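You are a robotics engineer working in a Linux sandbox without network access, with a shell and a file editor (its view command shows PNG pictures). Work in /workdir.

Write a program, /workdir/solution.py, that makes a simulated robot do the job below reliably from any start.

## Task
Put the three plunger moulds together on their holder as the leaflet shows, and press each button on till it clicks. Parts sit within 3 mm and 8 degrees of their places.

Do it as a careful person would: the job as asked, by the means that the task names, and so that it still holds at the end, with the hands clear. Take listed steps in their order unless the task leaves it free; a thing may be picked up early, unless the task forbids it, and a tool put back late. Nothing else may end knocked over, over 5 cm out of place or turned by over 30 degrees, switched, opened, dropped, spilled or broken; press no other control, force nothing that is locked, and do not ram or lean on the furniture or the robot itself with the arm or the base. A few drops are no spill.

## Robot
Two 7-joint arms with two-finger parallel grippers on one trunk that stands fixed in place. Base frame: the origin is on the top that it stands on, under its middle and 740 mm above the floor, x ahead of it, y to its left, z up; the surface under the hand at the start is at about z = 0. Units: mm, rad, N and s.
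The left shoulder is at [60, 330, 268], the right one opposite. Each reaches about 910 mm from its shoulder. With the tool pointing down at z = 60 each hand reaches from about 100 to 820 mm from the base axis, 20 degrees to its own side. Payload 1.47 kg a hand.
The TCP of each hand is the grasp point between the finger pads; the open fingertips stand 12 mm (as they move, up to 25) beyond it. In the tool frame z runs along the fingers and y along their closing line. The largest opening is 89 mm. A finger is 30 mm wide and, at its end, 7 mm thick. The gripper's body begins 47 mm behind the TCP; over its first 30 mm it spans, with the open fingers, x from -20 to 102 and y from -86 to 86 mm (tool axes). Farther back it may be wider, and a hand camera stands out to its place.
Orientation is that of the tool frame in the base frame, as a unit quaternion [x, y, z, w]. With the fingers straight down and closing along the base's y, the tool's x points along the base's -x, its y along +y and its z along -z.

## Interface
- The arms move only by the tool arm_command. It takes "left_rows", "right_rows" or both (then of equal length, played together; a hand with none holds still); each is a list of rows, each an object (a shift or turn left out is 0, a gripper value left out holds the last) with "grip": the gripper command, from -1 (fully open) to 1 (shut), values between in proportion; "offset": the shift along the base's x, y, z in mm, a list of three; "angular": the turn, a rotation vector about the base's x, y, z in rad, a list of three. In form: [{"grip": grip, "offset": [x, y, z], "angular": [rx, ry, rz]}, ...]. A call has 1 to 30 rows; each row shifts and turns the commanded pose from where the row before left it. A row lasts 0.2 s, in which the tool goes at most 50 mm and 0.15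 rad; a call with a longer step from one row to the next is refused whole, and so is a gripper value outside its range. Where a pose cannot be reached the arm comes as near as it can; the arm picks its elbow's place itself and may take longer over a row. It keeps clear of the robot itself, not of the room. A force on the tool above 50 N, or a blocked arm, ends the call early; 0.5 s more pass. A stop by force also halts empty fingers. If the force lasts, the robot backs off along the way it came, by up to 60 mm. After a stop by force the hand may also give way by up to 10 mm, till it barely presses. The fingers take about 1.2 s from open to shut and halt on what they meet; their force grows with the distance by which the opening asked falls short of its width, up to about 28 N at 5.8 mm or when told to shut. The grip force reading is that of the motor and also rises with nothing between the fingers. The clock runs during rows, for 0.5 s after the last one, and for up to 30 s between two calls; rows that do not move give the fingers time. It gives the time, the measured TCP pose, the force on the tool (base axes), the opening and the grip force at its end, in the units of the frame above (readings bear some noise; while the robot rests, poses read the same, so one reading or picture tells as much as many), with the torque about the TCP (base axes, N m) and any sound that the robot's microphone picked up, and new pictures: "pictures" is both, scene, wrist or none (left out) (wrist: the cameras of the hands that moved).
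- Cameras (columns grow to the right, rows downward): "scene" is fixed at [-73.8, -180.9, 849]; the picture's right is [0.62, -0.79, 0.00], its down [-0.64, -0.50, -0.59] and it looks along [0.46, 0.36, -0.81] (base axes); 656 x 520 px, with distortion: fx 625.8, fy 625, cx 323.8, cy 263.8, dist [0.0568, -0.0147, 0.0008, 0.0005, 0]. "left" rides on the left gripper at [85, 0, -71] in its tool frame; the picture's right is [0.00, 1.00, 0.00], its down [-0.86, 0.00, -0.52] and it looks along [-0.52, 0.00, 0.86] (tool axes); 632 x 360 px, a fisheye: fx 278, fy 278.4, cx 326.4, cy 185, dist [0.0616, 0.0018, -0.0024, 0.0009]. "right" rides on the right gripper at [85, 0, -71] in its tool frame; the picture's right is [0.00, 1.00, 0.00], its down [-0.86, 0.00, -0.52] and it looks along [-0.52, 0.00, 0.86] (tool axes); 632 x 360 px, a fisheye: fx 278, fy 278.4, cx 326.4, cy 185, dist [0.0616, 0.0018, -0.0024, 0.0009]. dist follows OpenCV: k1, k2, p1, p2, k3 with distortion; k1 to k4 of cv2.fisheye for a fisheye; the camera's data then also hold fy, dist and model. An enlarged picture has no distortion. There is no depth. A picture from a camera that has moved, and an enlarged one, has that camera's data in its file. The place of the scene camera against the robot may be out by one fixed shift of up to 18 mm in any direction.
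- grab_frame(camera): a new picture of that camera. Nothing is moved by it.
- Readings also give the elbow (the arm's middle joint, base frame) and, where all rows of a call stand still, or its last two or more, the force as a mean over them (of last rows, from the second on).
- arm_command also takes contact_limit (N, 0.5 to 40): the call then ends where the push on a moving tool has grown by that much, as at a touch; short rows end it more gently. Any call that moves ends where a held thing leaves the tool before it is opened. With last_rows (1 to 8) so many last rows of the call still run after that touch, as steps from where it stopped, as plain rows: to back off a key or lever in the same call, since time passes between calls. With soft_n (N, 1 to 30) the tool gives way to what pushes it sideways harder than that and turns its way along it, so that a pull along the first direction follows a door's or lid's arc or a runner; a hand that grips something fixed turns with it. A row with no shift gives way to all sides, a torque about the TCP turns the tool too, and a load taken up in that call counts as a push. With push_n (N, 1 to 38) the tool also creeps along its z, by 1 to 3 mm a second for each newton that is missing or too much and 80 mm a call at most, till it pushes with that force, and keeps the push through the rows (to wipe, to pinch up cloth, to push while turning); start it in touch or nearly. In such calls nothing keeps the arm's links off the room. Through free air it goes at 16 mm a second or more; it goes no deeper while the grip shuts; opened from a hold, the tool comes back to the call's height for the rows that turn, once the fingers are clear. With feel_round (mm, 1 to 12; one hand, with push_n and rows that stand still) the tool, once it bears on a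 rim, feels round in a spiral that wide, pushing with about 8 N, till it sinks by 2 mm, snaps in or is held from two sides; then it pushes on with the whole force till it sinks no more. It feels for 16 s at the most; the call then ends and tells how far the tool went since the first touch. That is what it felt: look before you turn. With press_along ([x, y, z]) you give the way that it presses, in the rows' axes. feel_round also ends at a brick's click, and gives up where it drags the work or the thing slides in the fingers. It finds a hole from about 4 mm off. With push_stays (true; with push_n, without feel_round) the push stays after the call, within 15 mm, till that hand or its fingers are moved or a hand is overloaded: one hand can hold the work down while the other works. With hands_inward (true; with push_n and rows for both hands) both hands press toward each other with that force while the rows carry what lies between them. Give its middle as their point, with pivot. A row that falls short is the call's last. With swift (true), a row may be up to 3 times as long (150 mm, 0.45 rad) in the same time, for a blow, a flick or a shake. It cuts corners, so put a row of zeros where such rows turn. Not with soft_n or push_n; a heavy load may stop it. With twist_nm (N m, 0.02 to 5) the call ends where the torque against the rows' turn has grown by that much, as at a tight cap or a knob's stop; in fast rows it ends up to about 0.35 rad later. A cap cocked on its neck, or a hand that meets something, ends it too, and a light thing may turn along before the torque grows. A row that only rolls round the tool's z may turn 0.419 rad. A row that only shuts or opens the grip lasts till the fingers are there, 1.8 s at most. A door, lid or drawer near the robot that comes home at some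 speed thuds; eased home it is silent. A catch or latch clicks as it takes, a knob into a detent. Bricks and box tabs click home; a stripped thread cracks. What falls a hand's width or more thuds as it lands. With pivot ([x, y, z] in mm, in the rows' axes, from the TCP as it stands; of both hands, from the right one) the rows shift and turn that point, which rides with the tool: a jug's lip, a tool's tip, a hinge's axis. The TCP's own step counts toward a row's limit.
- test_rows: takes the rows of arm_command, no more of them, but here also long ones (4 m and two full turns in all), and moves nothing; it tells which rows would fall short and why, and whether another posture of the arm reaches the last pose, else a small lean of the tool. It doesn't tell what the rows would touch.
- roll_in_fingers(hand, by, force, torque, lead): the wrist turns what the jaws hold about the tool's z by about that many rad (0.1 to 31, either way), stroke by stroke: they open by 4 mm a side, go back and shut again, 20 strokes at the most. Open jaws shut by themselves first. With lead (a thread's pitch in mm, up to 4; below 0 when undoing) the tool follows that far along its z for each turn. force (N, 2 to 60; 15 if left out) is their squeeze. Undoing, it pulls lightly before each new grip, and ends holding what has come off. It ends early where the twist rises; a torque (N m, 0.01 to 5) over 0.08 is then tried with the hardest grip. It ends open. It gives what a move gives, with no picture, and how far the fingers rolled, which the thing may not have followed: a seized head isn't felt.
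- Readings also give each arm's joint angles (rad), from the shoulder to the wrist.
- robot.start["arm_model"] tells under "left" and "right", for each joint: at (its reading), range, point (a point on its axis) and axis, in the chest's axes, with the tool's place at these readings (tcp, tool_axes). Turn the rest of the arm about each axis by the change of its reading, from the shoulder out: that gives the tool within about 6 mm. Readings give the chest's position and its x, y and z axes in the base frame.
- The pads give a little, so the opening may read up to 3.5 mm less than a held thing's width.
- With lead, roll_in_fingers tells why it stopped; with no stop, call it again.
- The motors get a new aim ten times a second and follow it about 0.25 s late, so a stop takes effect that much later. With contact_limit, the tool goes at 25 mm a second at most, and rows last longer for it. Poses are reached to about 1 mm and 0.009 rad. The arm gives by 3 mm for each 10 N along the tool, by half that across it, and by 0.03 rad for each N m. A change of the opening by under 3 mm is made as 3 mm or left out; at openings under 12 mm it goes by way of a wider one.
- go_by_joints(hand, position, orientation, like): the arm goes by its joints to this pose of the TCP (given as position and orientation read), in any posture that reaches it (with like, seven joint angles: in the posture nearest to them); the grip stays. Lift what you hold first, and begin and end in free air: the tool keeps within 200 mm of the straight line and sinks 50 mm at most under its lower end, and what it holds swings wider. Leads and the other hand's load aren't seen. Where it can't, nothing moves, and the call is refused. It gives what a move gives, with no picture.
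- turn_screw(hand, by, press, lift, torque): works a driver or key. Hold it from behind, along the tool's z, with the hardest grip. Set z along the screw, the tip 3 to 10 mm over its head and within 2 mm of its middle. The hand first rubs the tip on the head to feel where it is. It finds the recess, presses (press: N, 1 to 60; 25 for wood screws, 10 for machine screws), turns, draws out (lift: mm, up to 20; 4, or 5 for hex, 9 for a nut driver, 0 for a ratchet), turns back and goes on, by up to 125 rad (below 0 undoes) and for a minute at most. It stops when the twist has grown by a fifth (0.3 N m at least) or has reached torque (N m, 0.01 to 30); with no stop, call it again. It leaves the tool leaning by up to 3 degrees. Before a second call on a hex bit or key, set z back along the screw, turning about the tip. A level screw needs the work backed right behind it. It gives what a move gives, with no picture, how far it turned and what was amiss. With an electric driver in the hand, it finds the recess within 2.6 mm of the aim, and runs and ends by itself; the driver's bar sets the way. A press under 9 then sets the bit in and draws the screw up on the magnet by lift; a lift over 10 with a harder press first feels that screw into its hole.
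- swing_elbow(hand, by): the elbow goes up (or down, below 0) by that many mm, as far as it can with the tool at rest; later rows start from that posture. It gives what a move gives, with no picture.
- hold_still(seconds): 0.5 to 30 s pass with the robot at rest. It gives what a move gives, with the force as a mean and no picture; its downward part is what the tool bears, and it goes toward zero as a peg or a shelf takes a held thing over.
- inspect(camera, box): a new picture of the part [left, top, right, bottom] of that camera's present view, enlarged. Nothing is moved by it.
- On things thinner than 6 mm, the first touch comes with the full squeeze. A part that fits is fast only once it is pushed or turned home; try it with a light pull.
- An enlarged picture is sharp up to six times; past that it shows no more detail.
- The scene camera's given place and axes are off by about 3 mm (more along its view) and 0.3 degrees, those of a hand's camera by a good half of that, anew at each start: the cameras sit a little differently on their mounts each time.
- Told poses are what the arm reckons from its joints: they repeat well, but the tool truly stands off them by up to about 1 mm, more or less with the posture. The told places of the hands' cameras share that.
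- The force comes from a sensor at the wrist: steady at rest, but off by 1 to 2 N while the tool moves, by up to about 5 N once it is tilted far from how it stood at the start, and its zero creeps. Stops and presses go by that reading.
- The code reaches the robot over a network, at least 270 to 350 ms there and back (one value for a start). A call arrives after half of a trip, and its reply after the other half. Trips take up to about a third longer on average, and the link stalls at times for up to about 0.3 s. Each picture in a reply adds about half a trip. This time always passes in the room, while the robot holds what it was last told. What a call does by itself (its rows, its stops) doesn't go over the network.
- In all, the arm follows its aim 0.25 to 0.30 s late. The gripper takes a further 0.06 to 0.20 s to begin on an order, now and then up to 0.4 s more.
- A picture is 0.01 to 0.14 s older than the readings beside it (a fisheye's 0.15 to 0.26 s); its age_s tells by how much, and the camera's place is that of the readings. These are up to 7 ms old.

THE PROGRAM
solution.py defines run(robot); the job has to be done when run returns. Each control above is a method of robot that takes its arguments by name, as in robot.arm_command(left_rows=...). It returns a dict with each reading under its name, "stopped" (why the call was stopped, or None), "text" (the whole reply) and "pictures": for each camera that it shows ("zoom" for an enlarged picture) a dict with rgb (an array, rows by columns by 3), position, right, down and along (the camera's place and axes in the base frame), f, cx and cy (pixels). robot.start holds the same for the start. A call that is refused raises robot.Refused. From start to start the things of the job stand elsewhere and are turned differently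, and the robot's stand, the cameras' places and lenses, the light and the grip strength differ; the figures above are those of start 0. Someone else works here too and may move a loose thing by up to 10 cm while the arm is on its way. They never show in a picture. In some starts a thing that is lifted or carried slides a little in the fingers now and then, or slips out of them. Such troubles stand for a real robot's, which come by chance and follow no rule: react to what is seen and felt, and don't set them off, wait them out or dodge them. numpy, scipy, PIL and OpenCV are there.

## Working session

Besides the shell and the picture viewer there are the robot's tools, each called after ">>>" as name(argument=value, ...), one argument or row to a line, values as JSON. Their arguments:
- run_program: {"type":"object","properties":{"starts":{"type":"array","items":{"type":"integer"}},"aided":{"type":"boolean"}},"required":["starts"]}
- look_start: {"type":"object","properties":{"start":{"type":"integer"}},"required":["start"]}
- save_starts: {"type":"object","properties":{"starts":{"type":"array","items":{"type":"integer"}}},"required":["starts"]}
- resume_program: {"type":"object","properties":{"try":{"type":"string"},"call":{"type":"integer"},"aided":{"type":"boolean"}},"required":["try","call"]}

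Start 0 reads:
time_s: 0.0
left_position: [367.1, 431.8, 325.3]
left_orientation: [0.0, 1.0, 0.0, 0.0]
left_contact_force: [0.0, 0.0, 0.0]
left_torque: [0.0, 0.0, 0.0]
left_grip_width: 88.8
left_gripper_force: 0.0
left_joint angles: [-0.812, -0.578, 0.365, 2.248, 0.197, 1.442, 2.615]
left_elbow: [-8.2, 230.9, 540.0]
right_position: [535.7, 4.7, 259.0]
right_orientation: [0.0, 1.0, 0.0, 0.001]
right_contact_force: [0.0, 0.0, 0.0]
right_torque: [0.0, 0.0, 0.0]
right_grip_width: 88.8
right_gripper_force: 0.0
right_joint angles: [0.307, 0.391, 0.386, 1.471, -0.15, 1.307, -2.435]
right_elbow: [202.9, -263.9, 520.0]
chest position: [-0.1, 0.1, 268.1]
chest axes: [[1.0, 0.0, 0.0], [0.0, 1.0, 0.0], [0.0, 0.0, 1.0]]
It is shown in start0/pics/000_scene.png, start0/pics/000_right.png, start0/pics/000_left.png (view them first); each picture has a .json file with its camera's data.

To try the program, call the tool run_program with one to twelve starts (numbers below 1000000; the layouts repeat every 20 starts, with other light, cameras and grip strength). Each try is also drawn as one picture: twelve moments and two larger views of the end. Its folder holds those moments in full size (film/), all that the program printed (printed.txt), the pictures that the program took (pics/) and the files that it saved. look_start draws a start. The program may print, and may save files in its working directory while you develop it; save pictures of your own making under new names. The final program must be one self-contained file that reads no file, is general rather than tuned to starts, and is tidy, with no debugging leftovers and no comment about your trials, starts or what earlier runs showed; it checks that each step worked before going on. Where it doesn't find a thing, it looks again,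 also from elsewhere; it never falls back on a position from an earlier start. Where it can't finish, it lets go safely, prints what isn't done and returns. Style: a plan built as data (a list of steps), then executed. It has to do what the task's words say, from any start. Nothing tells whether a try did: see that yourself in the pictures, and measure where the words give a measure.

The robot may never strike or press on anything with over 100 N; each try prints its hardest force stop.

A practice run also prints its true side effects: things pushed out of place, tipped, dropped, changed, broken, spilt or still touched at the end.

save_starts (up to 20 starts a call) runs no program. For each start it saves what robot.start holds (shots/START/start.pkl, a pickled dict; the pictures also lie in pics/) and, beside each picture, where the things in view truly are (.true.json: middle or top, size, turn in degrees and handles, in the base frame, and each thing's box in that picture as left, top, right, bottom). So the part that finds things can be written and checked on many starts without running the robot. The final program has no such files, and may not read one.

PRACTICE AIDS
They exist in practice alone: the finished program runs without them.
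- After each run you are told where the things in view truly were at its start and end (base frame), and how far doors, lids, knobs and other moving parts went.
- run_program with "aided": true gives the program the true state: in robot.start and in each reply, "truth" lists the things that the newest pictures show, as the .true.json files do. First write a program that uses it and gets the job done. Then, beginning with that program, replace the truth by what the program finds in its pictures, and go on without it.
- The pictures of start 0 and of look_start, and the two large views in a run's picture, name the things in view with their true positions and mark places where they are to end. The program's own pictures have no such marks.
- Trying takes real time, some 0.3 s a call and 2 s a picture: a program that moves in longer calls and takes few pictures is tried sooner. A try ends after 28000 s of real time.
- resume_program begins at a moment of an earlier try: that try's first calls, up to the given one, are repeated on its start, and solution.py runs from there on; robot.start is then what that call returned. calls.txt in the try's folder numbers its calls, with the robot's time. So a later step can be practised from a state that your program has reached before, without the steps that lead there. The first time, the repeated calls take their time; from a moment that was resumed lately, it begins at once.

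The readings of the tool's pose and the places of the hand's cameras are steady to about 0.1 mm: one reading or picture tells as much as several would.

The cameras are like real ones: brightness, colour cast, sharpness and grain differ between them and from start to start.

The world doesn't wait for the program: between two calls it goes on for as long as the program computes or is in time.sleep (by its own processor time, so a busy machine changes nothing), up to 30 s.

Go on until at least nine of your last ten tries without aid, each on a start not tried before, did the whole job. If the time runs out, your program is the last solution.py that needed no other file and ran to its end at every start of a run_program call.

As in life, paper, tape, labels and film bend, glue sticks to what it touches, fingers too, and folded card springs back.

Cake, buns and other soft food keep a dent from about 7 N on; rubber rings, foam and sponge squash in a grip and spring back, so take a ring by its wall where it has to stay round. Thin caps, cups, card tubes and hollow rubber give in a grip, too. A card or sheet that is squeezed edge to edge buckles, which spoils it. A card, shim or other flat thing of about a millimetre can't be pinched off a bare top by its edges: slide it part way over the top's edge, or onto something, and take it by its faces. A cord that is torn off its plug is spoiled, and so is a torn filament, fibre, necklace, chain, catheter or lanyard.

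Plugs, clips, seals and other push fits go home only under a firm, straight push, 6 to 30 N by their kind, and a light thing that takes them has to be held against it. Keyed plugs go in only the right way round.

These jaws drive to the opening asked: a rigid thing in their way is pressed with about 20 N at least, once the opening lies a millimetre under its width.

```bash
cd /workdir; ls -laR . | head -50; cat start0/pics/*.json; nproc; free -g
```

```text
.:
total 16
drwxr-xr-x  4 agent agent 4096 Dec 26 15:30 .
drwxr-xr-x 22 root  root  4096 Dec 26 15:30 ..
drwxr-xr-x  2 agent agent 4096 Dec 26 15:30 pics
drwxr-xr-x  3 agent agent 4096 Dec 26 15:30 start0

./pics:
total 8
drwxr-xr-x 2 agent agent 4096 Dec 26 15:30 .
drwxr-xr-x 4 agent agent 4096 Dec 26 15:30 ..

./start0:
total 12
drwxr-xr-x 3 agent agent 4096 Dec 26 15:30 .
drwxr-xr-x 4 agent agent 4096 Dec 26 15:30 ..
drwxr-xr-x 2 agent agent 4096 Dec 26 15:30 pics

./start0/pics:
total 1044
drwxr-xr-x 2 agent agent   4096 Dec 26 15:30 .
drwxr-xr-x 3 agent agent   4096 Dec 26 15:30 ..
-rw-r--r-- 1 agent agent    268 Jan  1  1970 000_left.json
-rw-r--r-- 1 agent agent 293578 Jan  1  1970 000_left.png
-rw-r--r-- 1 agent agent    267 Jan  1  1970 000_right.json
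-rw-r--r-- 1 agent agent 311238 Jan  1  1970 000_right.png
-rw-r--r-- 1 agent agent    272 Jan  1  1970 000_scene.json
-rw-r--r-- 1 agent agent 442169 Jan  1  1970 000_scene.png
{"position": [282.0, 431.4, 396.0], "right": [0.0008, 1.0, 0.0012], "down": [0.8556, -0.0013, 0.5177], "along": [0.5177, 0.0006, -0.8556], "f": 278.0, "cx": 326.4, "cy": 185.0, "fy": 278.4, "dist": [0.0616, 0.0018, -0.0024, 0.0009], "model": "fisheye", "age_s": 0.184}{"position": [450.1, 4.8, 329.6], "right": [-0.0001, 1.0, 0.0013], "down": [0.8549, -0.0006, 0.5187], "along": [0.5187, 0.0012, -0.8549], "f": 278.0, "cx": 326.4, "cy": 185.0, "fy": 278.4, "dist": [0.0616, 0.0018, -0.0024, 0.0009], "model": "fisheye", "age_s": 0.241}{"position": [-73.8, -180.9, 849.0], "right": [0.6151, -0.7884, 0.0], "down": [-0.6383, -0.498, -0.587], "along": [0.4628, 0.3611, -0.8096], "f": 625.8, "cx": 323.8, "cy": 263.8, "fy": 625.0, "dist": [0.0568, -0.0147, 0.0008, 0.0005, 0], "model": "radial", "age_s": 0.121}2
               total        used        free      shared  buff/cache   available
Mem:               3           0           3           0           0           3
Swap:              0           0           0
```

View /workdir/start0/pics/000_scene.png

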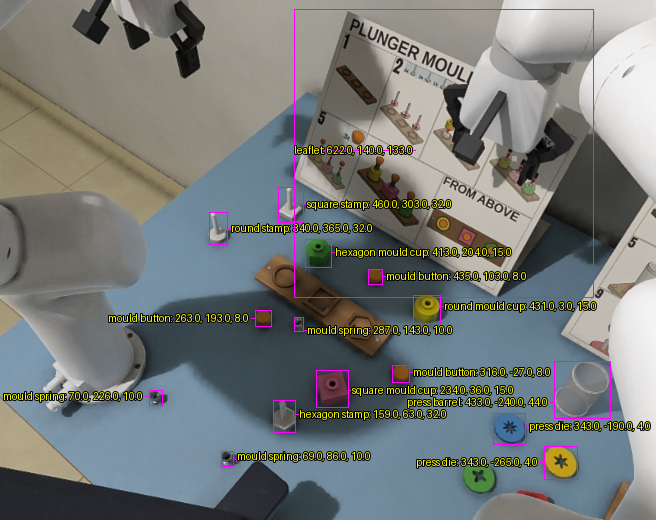

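View /workdir/start0/pics/000_right.png

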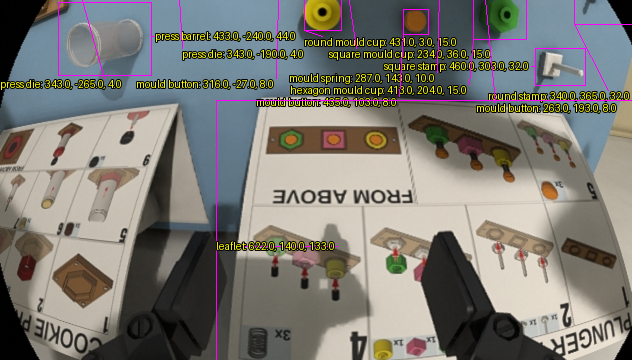

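View /workdir/start0/pics/000_left.png

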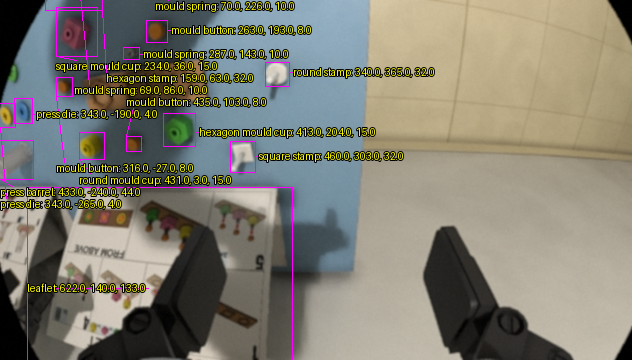

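>>> save_starts(
  starts=[0,1,2,3,4,5,6,7,8,9,10,11,12,13,14,15,16,17,18,19],
)

```text
shots/0: start.pkl, pics/000_scene.true.json, pics/000_right.true.json, pics/000_left.true.json
shots/1: start.pkl, pics/000_scene.true.json, pics/000_right.true.json, pics/000_left.true.json
shots/2: start.pkl, pics/000_scene.true.json, pics/000_right.true.json, pics/000_left.true.json
shots/3: start.pkl, pics/000_scene.true.json, pics/000_right.true.json, pics/000_left.true.json
shots/4: start.pkl, pics/000_scene.true.json, pics/000_right.true.json, pics/000_left.true.json
shots/5: start.pkl, pics/000_scene.true.json, pics/000_right.true.json, pics/000_left.true.json
shots/6: start.pkl, pics/000_scene.true.json, pics/000_right.true.json, pics/000_left.true.json
shots/7: start.pkl, pics/000_scene.true.json, pics/000_right.true.json, pics/000_left.true.json
shots/8: start.pkl, pics/000_scene.true.json, pics/000_right.true.json, pics/000_left.true.json
shots/9: start.pkl, pics/000_scene.true.json, pics/000_right.true.json, pics/000_left.true.json
shots/10: start.pkl, pics/000_scene.true.json, pics/000_right.true.json, pics/000_left.true.json
shots/11: start.pkl, pics/000_scene.true.json, pics/000_right.true.json, pics/000_left.true.json
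shots/12: start.pkl, pics/000_scene.true.json, pics/000_right.true.json, pics/000_left.true.json
shots/13: start.pkl, pics/000_scene.true.json, pics/000_right.true.json, pics/000_left.true.json
shots/14: start.pkl, pics/000_scene.true.json, pics/000_right.true.json, pics/000_left.true.json
shots/15: start.pkl, pics/000_scene.true.json, pics/000_right.true.json, pics/000_left.true.json
shots/16: start.pkl, pics/000_scene.true.json, pics/000_right.true.json, pics/000_left.true.json
shots/17: start.pkl, pics/000_scene.true.json, pics/000_right.true.json, pics/000_left.true.json
shots/18: start.pkl, pics/000_scene.true.json, pics/000_right.true.json, pics/000_left.true.json
shots/19: start.pkl, pics/000_scene.true.json, pics/000_right.true.json, pics/000_left.true.json
```

```bash
cd /workdir; ls -R shots/0; cat shots/0/pics/000_scene.true.json; echo; python3 -c "
import pickle
d=pickle.load(open('shots/0/start.pkl','rb'))
for k,v in d.items():
    if k=='pictures':
        for c,p in v.items(): print(c,{a:(b if a!='rgb' else b.shape) for a,b in p.items()})
    else: print(k,':',v)
"; python3 -c "import cv2,scipy,numpy;print(cv2.__version__,scipy.__version__,numpy.__version__)"; python3 --version; pip list 2>/dev/null
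```

```text
shots/0:
pics
start.pkl

shots/0/pics:
000_left.json
000_left.png
000_left.true.json
000_right.json
000_right.png
000_right.true.json
000_scene.json
000_scene.png
000_scene.true.json
{"time_s": 0.0, "things": [{"name": "round stamp", "centre": [340.0, 365.0, 32.0], "size": [30.0, 30.0, 64.0], "yaw": -35.0, "tilt": 0, "foot_top_z": [0.0, 64.0], "box": [209, 212, 227, 244]}, {"name": "round mould cup", "centre": [431.0, 3.0, 15.0], "size": [36.0, 36.0, 30.0], "yaw": 162.0, "tilt": 0, "foot_top_z": [0.0, 30.0], "box": [413, 295, 440, 323]}, {"name": "mould spring", "centre": [70.0, 226.0, 10.0], "size": [14.0, 14.0, 20.0], "yaw": -170.0, "tilt": 0, "foot_top_z": [0.0, 20.0], "box": [149, 390, 162, 405]}, {"name": "square stamp", "centre": [460.0, 303.0, 32.0], "size": [30.0, 30.0, 64.0], "yaw": -176.0, "tilt": 0, "foot_top_z": [0.0, 64.0], "box": [278, 187, 303, 222]}, {"name": "square mould cup", "centre": [234.0, 36.0, 15.0], "size": [37.0, 37.0, 30.0], "yaw": -37.0, "tilt": 0, "foot_top_z": [0.0, 30.0], "box": [316, 370, 348, 407]}, {"name": "mould spring", "centre": [287.0, 143.0, 10.0], "size": [14.0, 14.0, 20.0], "yaw": -127.0, "tilt": 0, "foot_top_z": [0.0, 20.0], "box": [294, 317, 303, 331]}, {"name": "hexagon stamp", "centre": [159.0, 63.0, 32.0], "size": [30.0, 35.0, 64.0], "yaw": 14.0, "tilt": 0, "foot_top_z": [0.0, 64.0], "box": [273, 400, 295, 432]}, {"name": "hexagon mould cup", "centre": [413.0, 204.0, 15.0], "size": [37.0, 43.0, 30.0], "yaw": 88.0, "tilt": 0, "foot_top_z": [0.0, 30.0], "box": [305, 239, 331, 267]}, {"name": "mould spring", "centre": [69.0, 86.0, 10.0], "size": [14.0, 14.0, 20.0], "yaw": 9.0, "tilt": 0, "foot_top_z": [0.0, 20.0], "box": [221, 451, 233, 466]}, {"name": "mould button", "centre": [435.0, 103.0, 8.0], "size": [24.0,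 24.0, 16.0], "yaw": -148.0, "tilt": 0, "foot_top_z": [0.0, 16.0], "box": [368, 269, 382, 284]}, {"name": "mould button", "centre": [263.0, 193.0, 8.0], "size": [24.0, 24.0, 16.0], "yaw": -82.0, "tilt": 0, "foot_top_z": [0.0, 16.0], "box": [255, 310, 271, 326]}, {"name": "mould button", "centre": [316.0, -27.0, 8.0], "size": [24.0, 24.0, 16.0], "yaw": -133.0, "tilt": 0, "foot_top_z": [0.0, 16.0], "box": [392, 365, 409, 382]}, {"name": "leaflet", "centre": [622.0, 140.0, 133.0], "size": [420.0, 193.0, 265.0], "yaw": -90.0, "tilt": 0, "foot_top_z": [0.0, 265.0], "box": [294, 9, 593, 297]}, {"name": "press barrel", "centre": [433.0, -240.0, 44.0], "size": [45.0, 45.0, 88.0], "yaw": -90.0, "tilt": 0, "foot_top_z": [0.0, 88.0], "box": [554, 361, 610, 418]}, {"name": "press die", "centre": [343.0, -190.0, 4.0], "size": [40.0, 40.0, 8.0], "yaw": -90.0, "tilt": 0, "foot_top_z": [0.0, 8.0], "box": [493, 413, 525, 444]}, {"name": "press die", "centre": [343.0, -265.0, 4.0], "size": [40.0, 40.0, 8.0], "yaw": -90.0, "tilt": 0, "foot_top_z": [0.0, 8.0], "box": [544, 446, 577, 479]}]}
stopped : None
text : time_s: 0.0
left_position: [367.1, 431.8, 325.3]
left_orientation: [0.0, 1.0, 0.0, 0.0]
left_contact_force: [0.0, 0.0, 0.0]
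left_torque: [0.0, 0.0, 0.0]
left_grip_width: 88.8
left_gripper_force: 0.0
left_joint angles: [-0.812, -0.578, 0.365, 2.248, 0.197, 1.442, 2.615]
left_elbow: [-8.2, 230.9, 540.0]
right_position: [535.7, 4.7, 259.0]
right_orientation: [0.0, 1.0, 0.0, 0.001]
right_contact_force: [0.0, 0.0, 0.0]
right_torque: [0.0, 0.0, 0.0]
right_grip_width: 88.8
right_gripper_force: 0.0
right_joint angles: [0.307, 0.391, 0.386, 1.471, -0.15, 1.307, -2.435]
right_elbow: [202.9, -263.9, 520.0]
chest position: [-0.1, 0.1, 268.1]
chest axes: [[1.0, 0.0, 0.0], [0.0, 1.0, 0.0], [0.0, 0.0, 1.0]]
time_s : 0.0
left_position : [367.1, 431.8, 325.3]
left_orientation : [0.0, 1.0, 0.0, 0.0]
left_contact_force : [0.0, 0.0, 0.0]
left_torque : [0.0, 0.0, 0.0]
left_grip_width : 88.8
left_gripper_force : 0.0
left_joint angles : [-0.812, -0.578, 0.365, 2.248, 0.197, 1.442, 2.615]
left_elbow : [-8.2, 230.9, 540.0]
right_position : [535.7, 4.7, 259.0]
right_orientation : [0.0, 1.0, 0.0, 0.001]
right_contact_force : [0.0, 0.0, 0.0]
right_torque : [0.0, 0.0, 0.0]
right_grip_width : 88.8
right_gripper_force : 0.0
right_joint angles : [0.307, 0.391, 0.386, 1.471, -0.15, 1.307, -2.435]
right_elbow : [202.9, -263.9, 520.0]
chest position : [-0.1, 0.1, 268.1]
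chest axes : [[1.0, 0.0, 0.0], [0.0, 1.0, 0.0], [0.0, 0.0, 1.0]]
scene {'position': array([ -73.8, -180.9,  849. ]), 'right': array([ 0.6151, -0.7884,  0.    ]), 'down': array([-0.6383, -0.498 , -0.587 ]), 'along': array([ 0.4628,  0.3611, -0.8096]), 'f': 625.8, 'cx': 323.8, 'cy': 263.8, 'fy': 625.0, 'dist': array([ 0.0568, -0.0147,  0.0008,  0.0005,  0.    ]), 'model': 'radial', 'age_s': 0.121, 'rgb': (520, 656, 3)}
right {'position': array([450.1,   4.8, 329.6]), 'right': array([-1.0e-04,  1.0e+00,  1.3e-03]), 'down': array([ 8.549e-01, -6.000e-04,  5.187e-01]), 'along': array([ 0.5187,  0.0012, -0.8549]), 'f': 278.0, 'cx': 326.4, 'cy': 185.0, 'fy': 278.4, 'dist': array([ 0.0616,  0.0018, -0.0024,  0.0009]), 'model': 'fisheye', 'age_s': 0.241, 'rgb': (360, 632, 3)}
left {'position': array([282. , 431.4, 396. ]), 'right': array([8.0e-04, 1.0e+00, 1.2e-03]), 'down': array([ 0.8556, -0.0013,  0.5177]), 'along': array([ 5.177e-01,  6.000e-04, -8.556e-01]), 'f': 278.0, 'cx': 326.4, 'cy': 185.0, 'fy': 278.4, 'dist': array([ 0.0616,  0.0018, -0.0024,  0.0009]), 'model': 'fisheye', 'age_s': 0.184, 'rgb': (360, 632, 3)}
arm_model : {'left': {'at': [-0.81088, -0.57718, 0.36442, 2.24781, 0.19722, 1.44217, 2.6145], 'range': [[-3.05433, 3.05433], [-2.02458, 2.05949], [-3.05433, 3.05433], [-0.05236, 3.15905], [-3.05433, 3.05433], [-1.65806, 3.10669], [-3.05433, 3.05433]], 'point': [[60.0, 330.0, 0.0], [60.0, 330.0, 0.0], [-50.1, 214.1, 245.6], [-8.3, 231.0, 272.3], [301.4, 393.6, 304.0], [301.4, 393.6, 304.0], [367.1, 431.9, 207.1]], 'axis': [[0.0, 0.0, -1.0], [-0.7249, 0.6889, 0.0], [0.3759, 0.3955, -0.838], [-0.4716, 0.8601, 0.1945], [-0.8573, -0.4988, 0.1275], [-0.5029, 0.8643, 0.0], [-0.0006, -0.0004, 1.0]], 'slides': [False, False, False, False, False, False, False], 'tcp': [367.2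, 431.9, 57.3], 'tool_axes': [[-1.0, 0.0001, -0.0006], [0.0001, 1.0, 0.0004], [0.0006, 0.0004, -1.0]]}, 'right': {'at': [0.30788, 0.39095, 0.38642, 1.47079, -0.15027, 1.30725, -2.43543], 'range': [[-3.05433, 3.05433], [-2.02458, 2.05949], [-3.05433, 3.05433], [-0.05236, 3.15905], [-3.05433, 3.05433], [-1.65806, 3.10669], [-3.05433, 3.05433]], 'point': [[60.0, -330.0, 0.0], [60.0, -330.0, 0.0], [166.4, -296.1, 270.9], [203.3, -263.7, 252.4], [477.4, -44.7, 237.7], [477.4, -44.7, 237.7], [535.4, 4.7, 140.8]], 'axis': [[0.0, 0.0, 1.0], [-0.3031, 0.953, 0.0], [0.3632, 0.1155, 0.9245], [-0.6128, 0.777, 0.1437], [0.7345, 0.6272, -0.259], [-0.6495, 0.7603, -0.0009], [0.0017, 0.0003, -1.0]], 'slides': [False, False, False, False, False, False, False], 'tcp': [535.6, 4.7, -9.0], 'tool_axes': [[-1.0, -0.0008, -0.0017], [-0.0008, 1.0, 0.0003], [0.0017, 0.0003, -1.0]]}}
4.12.0 1.16.1 2.3.5
Python 3.13.15
```

```bash
cd /workdir; python3 -c "
from PIL import Image
for k in range(0,20,4):
    W=Image.new('RGB',(1312,1040))
    for i in range(4):
        W.paste(Image.open(f'shots/{k+i}/pics/000_scene.png'),((i%2)*656,(i//2)*520))
    W.save(f'pics/m{k}.png')
"
```

```text
(no output)
```

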